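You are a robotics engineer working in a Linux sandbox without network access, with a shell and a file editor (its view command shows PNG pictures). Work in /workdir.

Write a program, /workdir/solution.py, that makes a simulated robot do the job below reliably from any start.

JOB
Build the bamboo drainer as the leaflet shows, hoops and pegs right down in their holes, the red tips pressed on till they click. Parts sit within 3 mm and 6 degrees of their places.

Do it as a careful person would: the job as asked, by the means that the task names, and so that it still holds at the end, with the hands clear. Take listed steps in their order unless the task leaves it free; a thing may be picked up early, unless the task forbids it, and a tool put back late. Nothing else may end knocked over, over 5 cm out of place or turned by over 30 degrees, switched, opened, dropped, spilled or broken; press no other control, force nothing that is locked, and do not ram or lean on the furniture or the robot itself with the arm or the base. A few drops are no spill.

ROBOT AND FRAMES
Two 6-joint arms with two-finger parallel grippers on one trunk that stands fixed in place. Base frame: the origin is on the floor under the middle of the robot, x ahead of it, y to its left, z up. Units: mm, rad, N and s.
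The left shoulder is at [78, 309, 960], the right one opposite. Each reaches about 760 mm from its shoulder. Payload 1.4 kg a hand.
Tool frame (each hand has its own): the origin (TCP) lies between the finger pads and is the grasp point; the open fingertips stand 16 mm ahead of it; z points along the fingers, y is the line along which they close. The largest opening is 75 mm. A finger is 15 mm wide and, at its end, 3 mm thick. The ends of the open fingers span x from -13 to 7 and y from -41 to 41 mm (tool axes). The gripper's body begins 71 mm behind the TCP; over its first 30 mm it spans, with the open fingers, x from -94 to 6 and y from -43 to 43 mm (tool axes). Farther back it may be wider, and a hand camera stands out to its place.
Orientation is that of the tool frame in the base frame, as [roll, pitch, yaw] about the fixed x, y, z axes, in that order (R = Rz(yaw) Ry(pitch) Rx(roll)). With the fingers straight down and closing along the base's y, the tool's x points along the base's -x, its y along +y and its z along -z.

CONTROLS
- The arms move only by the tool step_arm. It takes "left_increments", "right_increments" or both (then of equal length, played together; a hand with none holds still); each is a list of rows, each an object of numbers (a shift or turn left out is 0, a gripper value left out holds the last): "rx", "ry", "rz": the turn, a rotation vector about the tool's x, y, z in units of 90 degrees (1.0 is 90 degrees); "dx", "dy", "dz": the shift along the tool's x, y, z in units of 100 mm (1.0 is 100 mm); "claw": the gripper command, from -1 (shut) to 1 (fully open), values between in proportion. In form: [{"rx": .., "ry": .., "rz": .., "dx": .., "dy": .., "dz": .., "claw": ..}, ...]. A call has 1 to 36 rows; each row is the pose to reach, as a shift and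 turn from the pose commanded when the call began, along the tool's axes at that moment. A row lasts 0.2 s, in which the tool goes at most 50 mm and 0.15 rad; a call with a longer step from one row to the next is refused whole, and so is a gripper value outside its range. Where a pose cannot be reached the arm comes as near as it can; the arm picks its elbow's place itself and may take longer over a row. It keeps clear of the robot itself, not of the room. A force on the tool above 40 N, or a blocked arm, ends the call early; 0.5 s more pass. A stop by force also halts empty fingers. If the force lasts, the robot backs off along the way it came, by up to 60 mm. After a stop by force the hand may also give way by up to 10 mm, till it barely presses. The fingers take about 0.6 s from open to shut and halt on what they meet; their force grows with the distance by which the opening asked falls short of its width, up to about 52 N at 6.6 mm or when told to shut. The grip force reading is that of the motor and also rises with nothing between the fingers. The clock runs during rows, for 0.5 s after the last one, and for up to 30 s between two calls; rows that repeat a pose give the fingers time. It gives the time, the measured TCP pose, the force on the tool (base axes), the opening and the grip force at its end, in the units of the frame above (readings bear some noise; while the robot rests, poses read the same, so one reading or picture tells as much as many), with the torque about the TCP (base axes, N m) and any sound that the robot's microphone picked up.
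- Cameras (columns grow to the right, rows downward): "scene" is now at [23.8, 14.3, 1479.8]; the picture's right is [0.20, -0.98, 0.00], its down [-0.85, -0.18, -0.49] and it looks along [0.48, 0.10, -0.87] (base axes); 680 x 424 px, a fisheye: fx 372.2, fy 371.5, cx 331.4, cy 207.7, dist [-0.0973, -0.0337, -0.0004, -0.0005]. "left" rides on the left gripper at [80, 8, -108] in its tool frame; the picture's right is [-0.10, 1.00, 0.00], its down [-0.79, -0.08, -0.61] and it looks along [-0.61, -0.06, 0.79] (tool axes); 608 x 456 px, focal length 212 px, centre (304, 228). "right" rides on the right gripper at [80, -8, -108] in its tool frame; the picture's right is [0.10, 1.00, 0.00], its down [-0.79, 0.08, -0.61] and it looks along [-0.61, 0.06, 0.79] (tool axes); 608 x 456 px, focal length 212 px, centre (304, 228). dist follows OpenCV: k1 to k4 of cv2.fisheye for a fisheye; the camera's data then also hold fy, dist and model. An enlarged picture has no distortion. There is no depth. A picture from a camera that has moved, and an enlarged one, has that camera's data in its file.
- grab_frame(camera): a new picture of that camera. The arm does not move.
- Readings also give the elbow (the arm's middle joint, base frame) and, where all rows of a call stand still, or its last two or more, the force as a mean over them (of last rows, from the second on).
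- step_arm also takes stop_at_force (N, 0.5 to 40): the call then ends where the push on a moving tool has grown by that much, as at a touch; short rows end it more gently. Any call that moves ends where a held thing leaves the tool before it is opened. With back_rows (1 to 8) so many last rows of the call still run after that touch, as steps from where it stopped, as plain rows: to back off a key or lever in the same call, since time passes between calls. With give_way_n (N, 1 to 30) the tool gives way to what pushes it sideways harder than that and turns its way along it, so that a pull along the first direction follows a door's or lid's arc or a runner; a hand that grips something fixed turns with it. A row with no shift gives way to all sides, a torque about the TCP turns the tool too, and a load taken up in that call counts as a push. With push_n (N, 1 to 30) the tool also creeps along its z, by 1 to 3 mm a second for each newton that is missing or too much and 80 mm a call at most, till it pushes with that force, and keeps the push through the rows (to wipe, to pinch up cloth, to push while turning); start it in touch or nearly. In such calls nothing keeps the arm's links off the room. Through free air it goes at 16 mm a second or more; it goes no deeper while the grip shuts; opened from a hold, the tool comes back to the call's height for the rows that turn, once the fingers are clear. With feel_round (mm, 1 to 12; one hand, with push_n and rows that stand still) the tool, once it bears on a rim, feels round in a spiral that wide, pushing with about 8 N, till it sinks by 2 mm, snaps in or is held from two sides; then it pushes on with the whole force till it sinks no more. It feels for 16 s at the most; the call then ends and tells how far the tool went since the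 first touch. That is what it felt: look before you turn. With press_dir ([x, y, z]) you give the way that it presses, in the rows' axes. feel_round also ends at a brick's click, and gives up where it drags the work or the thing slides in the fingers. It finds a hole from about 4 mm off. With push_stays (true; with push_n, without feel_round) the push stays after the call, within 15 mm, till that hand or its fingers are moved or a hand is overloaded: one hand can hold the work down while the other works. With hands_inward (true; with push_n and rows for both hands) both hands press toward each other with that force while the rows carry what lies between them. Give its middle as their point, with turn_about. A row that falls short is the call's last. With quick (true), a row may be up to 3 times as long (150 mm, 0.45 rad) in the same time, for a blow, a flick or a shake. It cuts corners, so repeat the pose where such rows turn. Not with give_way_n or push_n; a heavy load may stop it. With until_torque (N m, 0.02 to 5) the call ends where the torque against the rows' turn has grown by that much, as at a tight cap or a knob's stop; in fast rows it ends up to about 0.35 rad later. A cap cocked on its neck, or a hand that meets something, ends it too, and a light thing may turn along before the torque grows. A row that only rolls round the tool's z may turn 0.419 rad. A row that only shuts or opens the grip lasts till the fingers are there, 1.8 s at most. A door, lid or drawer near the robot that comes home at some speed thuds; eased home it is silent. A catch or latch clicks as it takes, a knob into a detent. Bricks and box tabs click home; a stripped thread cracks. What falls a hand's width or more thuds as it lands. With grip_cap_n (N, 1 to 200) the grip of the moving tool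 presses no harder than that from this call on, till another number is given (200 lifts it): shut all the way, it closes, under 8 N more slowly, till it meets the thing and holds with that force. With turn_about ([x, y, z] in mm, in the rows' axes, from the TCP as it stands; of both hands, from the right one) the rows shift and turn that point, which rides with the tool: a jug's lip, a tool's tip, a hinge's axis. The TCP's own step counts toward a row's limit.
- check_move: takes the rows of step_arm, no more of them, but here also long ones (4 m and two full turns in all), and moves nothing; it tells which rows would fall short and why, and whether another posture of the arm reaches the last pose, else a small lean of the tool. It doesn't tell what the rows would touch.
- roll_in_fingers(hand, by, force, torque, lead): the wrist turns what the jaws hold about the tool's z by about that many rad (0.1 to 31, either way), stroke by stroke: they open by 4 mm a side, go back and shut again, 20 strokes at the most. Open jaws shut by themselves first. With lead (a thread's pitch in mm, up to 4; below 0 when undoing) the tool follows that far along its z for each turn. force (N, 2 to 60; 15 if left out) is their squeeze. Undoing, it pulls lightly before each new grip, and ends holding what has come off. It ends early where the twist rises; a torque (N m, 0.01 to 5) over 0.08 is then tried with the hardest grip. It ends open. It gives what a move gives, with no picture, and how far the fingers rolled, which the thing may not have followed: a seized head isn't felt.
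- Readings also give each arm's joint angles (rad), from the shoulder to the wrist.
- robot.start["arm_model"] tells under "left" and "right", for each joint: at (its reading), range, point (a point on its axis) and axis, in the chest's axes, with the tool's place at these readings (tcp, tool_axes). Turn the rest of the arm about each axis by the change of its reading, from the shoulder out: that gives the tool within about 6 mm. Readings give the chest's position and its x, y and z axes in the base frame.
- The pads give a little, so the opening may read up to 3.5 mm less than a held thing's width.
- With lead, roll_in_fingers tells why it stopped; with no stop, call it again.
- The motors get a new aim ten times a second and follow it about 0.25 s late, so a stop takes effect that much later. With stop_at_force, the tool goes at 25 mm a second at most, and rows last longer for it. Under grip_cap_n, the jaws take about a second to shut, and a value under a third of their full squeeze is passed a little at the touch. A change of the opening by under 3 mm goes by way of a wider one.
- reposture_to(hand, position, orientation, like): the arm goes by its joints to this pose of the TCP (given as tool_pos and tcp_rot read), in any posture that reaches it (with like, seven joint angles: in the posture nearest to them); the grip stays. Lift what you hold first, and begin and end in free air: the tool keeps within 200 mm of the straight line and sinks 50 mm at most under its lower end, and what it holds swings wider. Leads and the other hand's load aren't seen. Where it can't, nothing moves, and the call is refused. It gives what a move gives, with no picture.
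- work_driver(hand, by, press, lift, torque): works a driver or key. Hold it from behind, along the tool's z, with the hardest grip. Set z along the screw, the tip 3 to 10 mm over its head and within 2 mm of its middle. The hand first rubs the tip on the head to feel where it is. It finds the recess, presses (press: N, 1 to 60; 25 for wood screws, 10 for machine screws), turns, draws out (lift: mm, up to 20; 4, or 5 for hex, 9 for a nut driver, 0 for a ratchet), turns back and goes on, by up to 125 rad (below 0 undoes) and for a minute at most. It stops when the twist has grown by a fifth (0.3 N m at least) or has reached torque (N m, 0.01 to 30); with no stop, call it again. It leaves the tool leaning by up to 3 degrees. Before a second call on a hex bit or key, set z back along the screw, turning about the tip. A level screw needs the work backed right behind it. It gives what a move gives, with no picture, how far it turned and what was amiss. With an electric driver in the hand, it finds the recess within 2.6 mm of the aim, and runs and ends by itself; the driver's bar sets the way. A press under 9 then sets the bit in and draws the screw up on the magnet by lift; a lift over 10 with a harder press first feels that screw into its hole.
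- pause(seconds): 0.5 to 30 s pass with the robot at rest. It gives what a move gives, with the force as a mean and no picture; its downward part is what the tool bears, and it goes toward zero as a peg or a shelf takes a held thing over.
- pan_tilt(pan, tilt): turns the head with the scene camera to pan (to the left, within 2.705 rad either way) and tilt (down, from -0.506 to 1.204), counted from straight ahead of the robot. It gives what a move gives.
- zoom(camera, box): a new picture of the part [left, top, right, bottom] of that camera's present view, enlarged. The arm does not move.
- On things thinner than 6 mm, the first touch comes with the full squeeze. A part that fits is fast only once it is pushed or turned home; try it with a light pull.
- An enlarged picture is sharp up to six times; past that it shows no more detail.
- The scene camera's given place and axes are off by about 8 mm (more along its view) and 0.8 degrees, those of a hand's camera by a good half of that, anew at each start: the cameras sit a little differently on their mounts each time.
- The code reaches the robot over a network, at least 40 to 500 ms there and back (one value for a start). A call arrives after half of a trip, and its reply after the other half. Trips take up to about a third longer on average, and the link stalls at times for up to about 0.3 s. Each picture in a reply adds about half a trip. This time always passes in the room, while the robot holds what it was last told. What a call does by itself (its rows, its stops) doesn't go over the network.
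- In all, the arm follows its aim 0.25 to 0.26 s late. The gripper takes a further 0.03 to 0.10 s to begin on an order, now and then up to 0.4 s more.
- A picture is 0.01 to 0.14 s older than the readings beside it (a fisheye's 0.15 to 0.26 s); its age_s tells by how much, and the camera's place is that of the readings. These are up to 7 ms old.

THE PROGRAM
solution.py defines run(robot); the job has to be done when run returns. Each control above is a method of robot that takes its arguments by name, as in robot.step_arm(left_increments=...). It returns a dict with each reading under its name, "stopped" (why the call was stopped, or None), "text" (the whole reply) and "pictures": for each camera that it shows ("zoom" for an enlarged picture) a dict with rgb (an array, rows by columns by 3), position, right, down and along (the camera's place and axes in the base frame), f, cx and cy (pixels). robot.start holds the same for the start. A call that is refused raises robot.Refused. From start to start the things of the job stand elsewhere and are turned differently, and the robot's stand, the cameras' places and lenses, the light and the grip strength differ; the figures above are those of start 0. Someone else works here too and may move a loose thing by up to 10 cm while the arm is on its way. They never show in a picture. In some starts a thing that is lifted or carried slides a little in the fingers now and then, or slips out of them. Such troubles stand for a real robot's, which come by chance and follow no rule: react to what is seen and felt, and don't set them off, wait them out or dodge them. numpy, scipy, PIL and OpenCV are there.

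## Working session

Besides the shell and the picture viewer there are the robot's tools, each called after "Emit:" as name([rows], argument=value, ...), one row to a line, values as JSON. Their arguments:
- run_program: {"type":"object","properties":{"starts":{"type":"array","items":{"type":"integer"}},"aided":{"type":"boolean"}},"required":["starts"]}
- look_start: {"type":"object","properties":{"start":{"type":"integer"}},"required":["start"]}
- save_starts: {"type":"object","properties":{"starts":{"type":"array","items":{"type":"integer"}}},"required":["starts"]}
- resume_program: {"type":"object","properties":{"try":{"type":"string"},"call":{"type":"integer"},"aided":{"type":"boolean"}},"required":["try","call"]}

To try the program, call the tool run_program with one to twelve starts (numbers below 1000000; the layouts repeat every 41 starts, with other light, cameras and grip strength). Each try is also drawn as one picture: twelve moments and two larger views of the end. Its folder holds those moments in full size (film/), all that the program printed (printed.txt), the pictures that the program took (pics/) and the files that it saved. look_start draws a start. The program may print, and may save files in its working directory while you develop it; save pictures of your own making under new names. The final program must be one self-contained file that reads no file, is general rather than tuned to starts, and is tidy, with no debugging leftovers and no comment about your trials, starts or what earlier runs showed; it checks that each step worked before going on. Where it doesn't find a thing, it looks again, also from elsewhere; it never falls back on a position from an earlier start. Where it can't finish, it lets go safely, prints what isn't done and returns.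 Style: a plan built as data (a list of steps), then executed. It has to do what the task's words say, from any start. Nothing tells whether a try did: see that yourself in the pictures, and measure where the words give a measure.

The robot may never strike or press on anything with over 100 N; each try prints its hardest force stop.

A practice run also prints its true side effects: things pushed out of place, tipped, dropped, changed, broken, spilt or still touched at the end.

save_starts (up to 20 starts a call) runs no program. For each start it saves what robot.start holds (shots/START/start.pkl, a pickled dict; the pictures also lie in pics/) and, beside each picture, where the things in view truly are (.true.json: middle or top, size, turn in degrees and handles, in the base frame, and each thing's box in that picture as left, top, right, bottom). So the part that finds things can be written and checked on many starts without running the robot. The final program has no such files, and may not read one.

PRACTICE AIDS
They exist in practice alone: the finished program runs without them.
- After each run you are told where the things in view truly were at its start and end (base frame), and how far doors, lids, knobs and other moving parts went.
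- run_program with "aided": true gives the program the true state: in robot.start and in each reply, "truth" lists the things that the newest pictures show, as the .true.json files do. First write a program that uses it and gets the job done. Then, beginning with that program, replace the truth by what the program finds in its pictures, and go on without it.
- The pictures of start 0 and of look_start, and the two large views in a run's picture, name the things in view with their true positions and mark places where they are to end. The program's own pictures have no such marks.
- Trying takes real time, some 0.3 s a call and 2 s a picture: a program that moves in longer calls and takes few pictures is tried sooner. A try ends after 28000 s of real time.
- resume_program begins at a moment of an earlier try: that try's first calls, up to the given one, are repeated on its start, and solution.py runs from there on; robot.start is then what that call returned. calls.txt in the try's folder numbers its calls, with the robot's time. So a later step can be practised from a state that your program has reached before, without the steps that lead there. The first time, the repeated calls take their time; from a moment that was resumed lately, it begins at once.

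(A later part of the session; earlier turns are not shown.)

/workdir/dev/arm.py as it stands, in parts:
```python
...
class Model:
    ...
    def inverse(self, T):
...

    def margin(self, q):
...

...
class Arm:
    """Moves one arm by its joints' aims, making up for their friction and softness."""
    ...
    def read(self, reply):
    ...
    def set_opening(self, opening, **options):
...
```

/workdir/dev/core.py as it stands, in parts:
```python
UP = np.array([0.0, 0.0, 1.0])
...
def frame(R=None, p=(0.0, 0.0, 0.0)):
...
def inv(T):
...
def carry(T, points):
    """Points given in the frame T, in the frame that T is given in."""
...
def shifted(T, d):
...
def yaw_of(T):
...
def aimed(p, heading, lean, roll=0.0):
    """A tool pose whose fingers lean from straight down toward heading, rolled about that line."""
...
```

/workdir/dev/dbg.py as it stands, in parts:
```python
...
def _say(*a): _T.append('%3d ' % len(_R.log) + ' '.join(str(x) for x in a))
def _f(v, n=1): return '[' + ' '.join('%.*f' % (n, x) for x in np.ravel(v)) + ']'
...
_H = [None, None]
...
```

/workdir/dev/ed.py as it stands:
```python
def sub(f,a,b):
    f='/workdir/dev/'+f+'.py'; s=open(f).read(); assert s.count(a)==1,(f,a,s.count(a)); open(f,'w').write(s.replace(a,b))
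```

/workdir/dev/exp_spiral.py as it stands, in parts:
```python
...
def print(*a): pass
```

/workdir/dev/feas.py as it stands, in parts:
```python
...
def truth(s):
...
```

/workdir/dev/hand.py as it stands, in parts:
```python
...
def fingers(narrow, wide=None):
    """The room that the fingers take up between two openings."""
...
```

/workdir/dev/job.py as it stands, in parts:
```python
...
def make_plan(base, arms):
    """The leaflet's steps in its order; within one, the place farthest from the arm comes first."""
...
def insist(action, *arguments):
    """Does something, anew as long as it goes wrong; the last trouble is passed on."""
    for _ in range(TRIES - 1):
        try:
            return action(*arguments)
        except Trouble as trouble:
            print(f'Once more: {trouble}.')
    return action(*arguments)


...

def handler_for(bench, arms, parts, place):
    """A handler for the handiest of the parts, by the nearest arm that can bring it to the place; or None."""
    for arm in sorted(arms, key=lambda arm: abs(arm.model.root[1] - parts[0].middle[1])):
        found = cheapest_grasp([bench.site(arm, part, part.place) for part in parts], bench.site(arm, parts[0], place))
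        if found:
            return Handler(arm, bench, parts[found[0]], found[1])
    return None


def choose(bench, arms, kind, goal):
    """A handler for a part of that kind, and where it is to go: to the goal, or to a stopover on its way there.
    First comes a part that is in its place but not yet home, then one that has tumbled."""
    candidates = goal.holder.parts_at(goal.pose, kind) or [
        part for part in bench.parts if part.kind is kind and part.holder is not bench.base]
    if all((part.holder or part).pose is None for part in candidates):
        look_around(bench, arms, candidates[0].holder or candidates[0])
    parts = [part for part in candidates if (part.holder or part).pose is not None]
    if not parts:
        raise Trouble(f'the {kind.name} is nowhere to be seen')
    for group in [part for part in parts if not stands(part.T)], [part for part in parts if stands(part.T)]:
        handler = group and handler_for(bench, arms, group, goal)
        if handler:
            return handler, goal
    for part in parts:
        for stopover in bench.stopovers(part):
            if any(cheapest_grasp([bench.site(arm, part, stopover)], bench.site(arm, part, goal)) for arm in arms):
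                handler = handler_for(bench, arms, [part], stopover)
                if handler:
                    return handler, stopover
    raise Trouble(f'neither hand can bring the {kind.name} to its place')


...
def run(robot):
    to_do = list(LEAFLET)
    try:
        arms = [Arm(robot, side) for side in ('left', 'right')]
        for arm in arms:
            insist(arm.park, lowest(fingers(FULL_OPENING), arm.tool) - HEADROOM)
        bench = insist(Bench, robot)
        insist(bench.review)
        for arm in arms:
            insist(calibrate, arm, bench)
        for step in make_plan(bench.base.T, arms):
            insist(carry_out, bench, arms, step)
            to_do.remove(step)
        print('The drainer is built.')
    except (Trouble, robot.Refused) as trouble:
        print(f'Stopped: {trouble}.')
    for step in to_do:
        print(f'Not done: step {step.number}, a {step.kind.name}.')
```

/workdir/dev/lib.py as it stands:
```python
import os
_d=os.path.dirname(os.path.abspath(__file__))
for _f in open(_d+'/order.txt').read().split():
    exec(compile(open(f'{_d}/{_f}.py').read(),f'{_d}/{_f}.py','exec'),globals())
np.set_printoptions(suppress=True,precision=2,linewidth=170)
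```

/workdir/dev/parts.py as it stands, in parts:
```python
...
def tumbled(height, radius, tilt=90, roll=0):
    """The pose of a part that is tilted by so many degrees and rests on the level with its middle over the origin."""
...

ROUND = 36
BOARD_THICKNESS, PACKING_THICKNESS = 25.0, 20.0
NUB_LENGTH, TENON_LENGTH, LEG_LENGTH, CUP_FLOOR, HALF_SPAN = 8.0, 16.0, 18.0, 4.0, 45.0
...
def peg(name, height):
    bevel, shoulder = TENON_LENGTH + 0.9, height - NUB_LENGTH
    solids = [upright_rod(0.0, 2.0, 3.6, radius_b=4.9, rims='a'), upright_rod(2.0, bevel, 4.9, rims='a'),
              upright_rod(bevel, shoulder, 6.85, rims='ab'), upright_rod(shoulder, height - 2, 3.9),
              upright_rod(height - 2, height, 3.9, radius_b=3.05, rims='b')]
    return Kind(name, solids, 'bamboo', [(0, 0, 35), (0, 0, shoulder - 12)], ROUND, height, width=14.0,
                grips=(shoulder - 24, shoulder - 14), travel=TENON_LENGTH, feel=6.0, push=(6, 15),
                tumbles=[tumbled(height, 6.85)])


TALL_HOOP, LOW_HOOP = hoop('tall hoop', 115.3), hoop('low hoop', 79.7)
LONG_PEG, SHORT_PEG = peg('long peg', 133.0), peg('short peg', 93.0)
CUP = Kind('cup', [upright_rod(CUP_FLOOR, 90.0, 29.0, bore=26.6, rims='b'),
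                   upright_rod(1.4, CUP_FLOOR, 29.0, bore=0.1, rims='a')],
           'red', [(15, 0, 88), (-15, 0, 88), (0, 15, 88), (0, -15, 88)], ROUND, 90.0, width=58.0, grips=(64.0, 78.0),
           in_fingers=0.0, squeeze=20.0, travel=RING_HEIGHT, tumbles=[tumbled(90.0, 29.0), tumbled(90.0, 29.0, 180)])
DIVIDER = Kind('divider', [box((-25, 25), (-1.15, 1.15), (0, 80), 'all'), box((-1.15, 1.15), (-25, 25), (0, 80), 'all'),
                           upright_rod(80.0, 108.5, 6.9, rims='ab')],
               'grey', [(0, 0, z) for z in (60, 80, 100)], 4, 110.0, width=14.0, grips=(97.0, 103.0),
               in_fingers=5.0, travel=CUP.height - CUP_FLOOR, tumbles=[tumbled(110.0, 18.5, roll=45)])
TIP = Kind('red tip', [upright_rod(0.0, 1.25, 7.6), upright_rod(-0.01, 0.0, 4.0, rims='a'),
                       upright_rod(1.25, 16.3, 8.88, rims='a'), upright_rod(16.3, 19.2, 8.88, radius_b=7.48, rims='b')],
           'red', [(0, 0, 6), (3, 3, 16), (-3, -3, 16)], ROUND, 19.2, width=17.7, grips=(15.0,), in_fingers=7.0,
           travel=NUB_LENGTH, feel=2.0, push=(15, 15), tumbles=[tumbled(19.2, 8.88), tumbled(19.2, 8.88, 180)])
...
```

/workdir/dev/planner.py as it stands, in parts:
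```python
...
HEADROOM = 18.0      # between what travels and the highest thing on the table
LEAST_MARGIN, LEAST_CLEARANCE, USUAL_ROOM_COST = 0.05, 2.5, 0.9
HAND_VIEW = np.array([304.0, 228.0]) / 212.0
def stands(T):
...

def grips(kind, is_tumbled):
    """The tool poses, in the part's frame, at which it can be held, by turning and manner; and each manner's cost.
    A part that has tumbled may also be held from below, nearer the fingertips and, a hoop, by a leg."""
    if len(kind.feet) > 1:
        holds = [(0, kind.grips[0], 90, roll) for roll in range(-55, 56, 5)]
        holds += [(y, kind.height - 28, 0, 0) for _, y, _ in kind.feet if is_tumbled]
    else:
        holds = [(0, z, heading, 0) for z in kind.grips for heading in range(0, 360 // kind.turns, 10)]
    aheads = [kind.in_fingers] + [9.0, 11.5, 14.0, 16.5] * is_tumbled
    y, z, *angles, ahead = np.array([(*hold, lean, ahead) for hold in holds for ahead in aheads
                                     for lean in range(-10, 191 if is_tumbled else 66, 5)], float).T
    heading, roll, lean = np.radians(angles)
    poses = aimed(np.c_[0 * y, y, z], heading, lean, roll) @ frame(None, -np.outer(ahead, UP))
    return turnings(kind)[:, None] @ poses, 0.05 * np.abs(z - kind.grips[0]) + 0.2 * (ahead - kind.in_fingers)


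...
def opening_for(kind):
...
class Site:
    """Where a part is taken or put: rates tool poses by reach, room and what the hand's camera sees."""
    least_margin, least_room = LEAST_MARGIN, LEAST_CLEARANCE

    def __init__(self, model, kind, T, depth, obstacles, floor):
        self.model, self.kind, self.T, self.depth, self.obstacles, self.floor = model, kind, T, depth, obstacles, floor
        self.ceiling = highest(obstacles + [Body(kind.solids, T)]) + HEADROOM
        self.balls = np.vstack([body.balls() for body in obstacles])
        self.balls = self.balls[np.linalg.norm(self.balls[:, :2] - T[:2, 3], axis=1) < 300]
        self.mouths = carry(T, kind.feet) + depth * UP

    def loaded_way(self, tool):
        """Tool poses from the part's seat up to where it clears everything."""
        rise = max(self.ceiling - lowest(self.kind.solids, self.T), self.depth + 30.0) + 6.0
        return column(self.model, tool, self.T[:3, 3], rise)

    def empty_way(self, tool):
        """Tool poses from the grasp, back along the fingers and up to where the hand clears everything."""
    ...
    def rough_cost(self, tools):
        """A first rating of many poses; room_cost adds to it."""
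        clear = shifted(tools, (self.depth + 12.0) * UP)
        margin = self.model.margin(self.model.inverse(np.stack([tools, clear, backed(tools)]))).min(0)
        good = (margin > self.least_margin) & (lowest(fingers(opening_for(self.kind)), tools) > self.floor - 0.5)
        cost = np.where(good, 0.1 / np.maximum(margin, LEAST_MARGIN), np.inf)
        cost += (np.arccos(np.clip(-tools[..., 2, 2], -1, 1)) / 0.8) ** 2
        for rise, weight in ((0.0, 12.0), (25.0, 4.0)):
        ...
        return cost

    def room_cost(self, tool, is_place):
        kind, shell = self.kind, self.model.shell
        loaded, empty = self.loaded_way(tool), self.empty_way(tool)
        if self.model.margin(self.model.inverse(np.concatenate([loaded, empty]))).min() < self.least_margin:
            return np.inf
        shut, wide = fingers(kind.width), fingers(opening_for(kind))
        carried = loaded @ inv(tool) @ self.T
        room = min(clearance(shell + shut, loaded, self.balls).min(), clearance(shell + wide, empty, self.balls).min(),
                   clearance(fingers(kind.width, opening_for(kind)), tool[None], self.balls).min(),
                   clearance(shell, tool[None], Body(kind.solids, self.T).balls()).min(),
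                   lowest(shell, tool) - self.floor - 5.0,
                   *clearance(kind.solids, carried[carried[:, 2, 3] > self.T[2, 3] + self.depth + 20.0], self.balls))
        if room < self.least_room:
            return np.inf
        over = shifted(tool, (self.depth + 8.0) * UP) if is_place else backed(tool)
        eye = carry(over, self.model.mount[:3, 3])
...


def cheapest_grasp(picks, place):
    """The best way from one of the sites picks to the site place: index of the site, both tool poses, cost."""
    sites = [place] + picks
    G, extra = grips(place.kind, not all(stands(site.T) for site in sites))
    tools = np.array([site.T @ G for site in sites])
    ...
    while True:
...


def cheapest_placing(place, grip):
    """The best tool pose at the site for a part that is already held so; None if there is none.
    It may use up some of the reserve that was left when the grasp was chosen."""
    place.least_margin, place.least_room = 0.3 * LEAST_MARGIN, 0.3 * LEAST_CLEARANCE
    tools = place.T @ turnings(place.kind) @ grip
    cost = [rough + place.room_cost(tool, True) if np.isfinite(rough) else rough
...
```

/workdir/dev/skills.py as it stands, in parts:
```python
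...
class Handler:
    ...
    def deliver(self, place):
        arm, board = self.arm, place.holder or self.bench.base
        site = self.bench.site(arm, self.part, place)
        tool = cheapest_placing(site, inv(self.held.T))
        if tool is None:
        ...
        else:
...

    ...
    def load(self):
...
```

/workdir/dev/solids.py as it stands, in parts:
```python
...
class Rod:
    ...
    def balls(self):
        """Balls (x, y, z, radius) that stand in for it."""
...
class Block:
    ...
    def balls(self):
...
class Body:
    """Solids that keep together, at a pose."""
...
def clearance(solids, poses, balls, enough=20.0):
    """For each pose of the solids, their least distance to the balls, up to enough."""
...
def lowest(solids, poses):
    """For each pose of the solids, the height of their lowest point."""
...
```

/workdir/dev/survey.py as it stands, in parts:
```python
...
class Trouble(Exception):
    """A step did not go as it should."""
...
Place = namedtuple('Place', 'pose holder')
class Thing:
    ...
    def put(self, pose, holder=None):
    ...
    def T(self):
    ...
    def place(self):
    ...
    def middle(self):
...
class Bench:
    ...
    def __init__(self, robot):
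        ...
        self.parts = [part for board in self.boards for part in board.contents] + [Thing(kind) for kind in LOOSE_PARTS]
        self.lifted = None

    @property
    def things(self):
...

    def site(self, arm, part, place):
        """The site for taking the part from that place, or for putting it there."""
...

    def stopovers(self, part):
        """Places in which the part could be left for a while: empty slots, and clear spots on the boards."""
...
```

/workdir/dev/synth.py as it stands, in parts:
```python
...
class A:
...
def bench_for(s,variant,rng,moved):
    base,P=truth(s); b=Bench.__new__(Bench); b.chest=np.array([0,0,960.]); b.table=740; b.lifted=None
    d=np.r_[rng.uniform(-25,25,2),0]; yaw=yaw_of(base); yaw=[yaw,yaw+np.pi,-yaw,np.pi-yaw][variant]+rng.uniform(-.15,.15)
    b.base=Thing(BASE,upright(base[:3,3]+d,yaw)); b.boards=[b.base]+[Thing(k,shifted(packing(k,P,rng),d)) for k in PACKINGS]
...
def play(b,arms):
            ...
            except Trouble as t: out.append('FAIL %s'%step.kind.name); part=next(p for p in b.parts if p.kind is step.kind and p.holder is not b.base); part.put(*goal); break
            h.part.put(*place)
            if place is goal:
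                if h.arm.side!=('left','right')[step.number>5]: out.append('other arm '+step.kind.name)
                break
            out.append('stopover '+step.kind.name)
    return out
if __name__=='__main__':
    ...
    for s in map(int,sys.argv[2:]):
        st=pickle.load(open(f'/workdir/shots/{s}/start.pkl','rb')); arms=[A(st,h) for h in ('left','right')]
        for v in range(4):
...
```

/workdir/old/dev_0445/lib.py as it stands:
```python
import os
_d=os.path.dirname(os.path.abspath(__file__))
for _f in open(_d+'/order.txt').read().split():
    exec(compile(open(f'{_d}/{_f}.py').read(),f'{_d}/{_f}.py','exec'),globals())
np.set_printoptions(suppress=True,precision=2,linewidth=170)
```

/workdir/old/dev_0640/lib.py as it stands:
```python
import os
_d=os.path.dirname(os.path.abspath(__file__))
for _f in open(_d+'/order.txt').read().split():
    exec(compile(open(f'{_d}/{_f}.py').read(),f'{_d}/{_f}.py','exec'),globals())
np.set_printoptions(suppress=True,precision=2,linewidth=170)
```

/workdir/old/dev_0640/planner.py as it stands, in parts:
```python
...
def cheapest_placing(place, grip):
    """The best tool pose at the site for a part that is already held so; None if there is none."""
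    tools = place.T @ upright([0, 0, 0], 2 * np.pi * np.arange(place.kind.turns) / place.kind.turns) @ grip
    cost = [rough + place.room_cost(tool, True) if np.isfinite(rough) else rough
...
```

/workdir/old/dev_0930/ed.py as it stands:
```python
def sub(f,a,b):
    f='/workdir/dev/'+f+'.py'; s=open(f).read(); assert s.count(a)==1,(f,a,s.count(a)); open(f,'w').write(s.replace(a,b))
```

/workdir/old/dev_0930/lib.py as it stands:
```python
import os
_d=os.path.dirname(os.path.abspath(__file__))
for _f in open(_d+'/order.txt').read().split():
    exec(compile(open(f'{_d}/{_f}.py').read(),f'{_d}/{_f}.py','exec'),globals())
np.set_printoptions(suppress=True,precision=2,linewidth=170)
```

```bash
cd /workdir/dev; python3 - <<'E'
from ed import sub
sub('solids', "    return best.min(1)\n", "    return best.min(1, initial=enough)\n")
E
cat feas.py | head -40; (python3 synth.py 0 $(seq 0 9) > /tmp/synth0 2>&1 &) ; timeout 560 python3 synth.py 0 $(seq 10 19) > /tmp/synth1 2>&1; sleep 5; cat /tmp/synth0 /tmp/synth1 | grep -v '\[\] '
```

```text
import sys; sys.path.insert(0,'dev')
from lib import *; import pickle, json, time
NAMES={'tall plate hoop':TALL_HOOP,'low plate hoop':LOW_HOOP,'cutlery cup':CUP,'cup divider':DIVIDER,'long cup peg':LONG_PEG,'short cup peg':SHORT_PEG,'peg tip':TIP}
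def truth(s):
    th=json.load(open(f'shots/{s}/pics/000_scene.true.json'))['things']; P=[]; base=None
    for c in ('left','right'):
        for t in json.load(open(f'shots/{s}/pics/000_{c}.true.json'))['things']:
            if not any(t['centre']==u['centre'] for u in th): th.append(t)
    for t in th:
        if t['name']=='drainer base': base=upright(t['centre'][:2]+[765],np.radians(t['yaw']))
        elif t['name'] in NAMES: P.append([NAMES[t['name']],upright(t['centre'][:2]+[t['foot_top_z'][0]],np.radians(t['yaw'])),False])
    return base,P
class M(Chain):
    def __init__(s,st,h):
        super().__init__(st['arm_model'][h],np.array([0,0,960.])); s.mount=inv(frame(Rotation.from_euler('xyz',st[h+'_tcp_rot']).as_matrix(),st[h+'_tool_pos']))@told_pose(st['pictures'][h]); s.shell=PALM+[camera_housing(s.mount)]
if __name__=='__main__':
  for s in map(int,sys.argv[1:]):
    t0=time.time(); st=pickle.load(open(f'shots/{s}/start.pkl','rb')); base,P=truth(s); out=[]; ms={h:M(st,h) for h in ('left','right')}
    for stage in [[x for x in LEAFLET if x.number==n] for n in range(2,9)]:
        kind=stage[0].kind; m=ms['left' if kind in (TALL_HOOP,LOW_HOOP,CUP,DIVIDER) else 'right']
        for step in sorted(stage,key=lambda x:-np.linalg.norm(carry(base,x.spot)[:2]-m.root[:2])):
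            C=[p for p in P if p[0] is kind and not p[2]]
            if not C: out.append('missing'); continue
            ob=lambda ex:[Body([RING],base)]+[Body(p[0].solids,p[1]) for p in P if p is not ex]
            B=base@frame(None,step.spot)
            g=cheapest_grasp([Site(m,kind,p[1],max(760-p[1][2,3],0),ob(p),760) for p in C],Site(m,kind,B,kind.travel,ob(next((p for p in P if kind is TIP and np.linalg.norm(p[1][:2,3]-B[:2,3])<3),None)),765))
            if g is None: out.append(kind.name+':NONE'); p=C[0]
            else: p=C[g[0]]; out.append('%.0f/%.1f'%(np.degrees(np.arccos(min(1,-g[2][2,2]))),g[3]))
            p[1]=B; p[2]=True
    print(s,' '.join(out),'%.0fs'%(time.time()-t0),flush=True)
Traceback (most recent call last):
  File "/workdir/dev/synth.py", line 53, in <module>
    t0=time.time(); b=bench_for(s,v,np.random.default_rng(s*4+v),moved); o=play(b,arms)
                      ~~~~~~~~~^^^^^^^^^^^^^^^^^^^^^^^^^^^^^^^^^^^^^^^^
  File "/workdir/dev/synth.py", line 18, in bench_for
    base,P=truth(s); b=Bench.__new__(Bench); b.chest=np.array([0,0,960.]); b.table=740; b.lifted=None
           ~~~~~^^^
  File "/workdir/dev/feas.py", line 5, in truth
    th=json.load(open(f'shots/{s}/pics/000_scene.true.json'))['things']; P=[]; base=None
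                 ~~~~^^^^^^^^^^^^^^^^^^^^^^^^^^^^^^^^^^^^^^^
FileNotFoundError: [Errno 2] No such file or directory: 'shots/0/pics/000_scene.true.json'
Traceback (most recent call last):
  File "/workdir/dev/synth.py", line 53, in <module>
    t0=time.time(); b=bench_for(s,v,np.random.default_rng(s*4+v),moved); o=play(b,arms)
                      ~~~~~~~~~^^^^^^^^^^^^^^^^^^^^^^^^^^^^^^^^^^^^^^^^
  File "/workdir/dev/synth.py", line 18, in bench_for
    base,P=truth(s); b=Bench.__new__(Bench); b.chest=np.array([0,0,960.]); b.table=740; b.lifted=None
           ~~~~~^^^
  File "/workdir/dev/feas.py", line 5, in truth
    th=json.load(open(f'shots/{s}/pics/000_scene.true.json'))['things']; P=[]; base=None
                 ~~~~^^^^^^^^^^^^^^^^^^^^^^^^^^^^^^^^^^^^^^^
FileNotFoundError: [Errno 2] No such file or directory: 'shots/10/pics/000_scene.true.json'
```

```bash
cd /workdir; (python3 dev/synth.py 0 $(seq 0 9) > /tmp/synth0 2>&1 &) ; timeout 560 python3 dev/synth.py 0 $(seq 10 19) > /tmp/synth1 2>&1; sleep 5; cat /tmp/synth0 /tmp/synth1 | grep -v '\[\] '; wc -l /tmp/synth?
```

```text
4 1 [503.  95.] 17 ['other arm red tip'] 4s
4 3 [482. 133.] -20 ['other arm red tip'] 5s
10 1 [506.  80.] 83 ['stopover short peg', 'other arm short peg'] 56s
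14 3 [565.  -4.] 76 ['FAIL short peg'] 96s
18 0 [ 507. -157.] 6 ['other arm low hoop', 'other arm divider'] 6s
18 2 [ 510. -131.] -8 ['other arm low hoop', 'other arm divider'] 5s
  40 /tmp/synth0
  40 /tmp/synth1
  80 total
```

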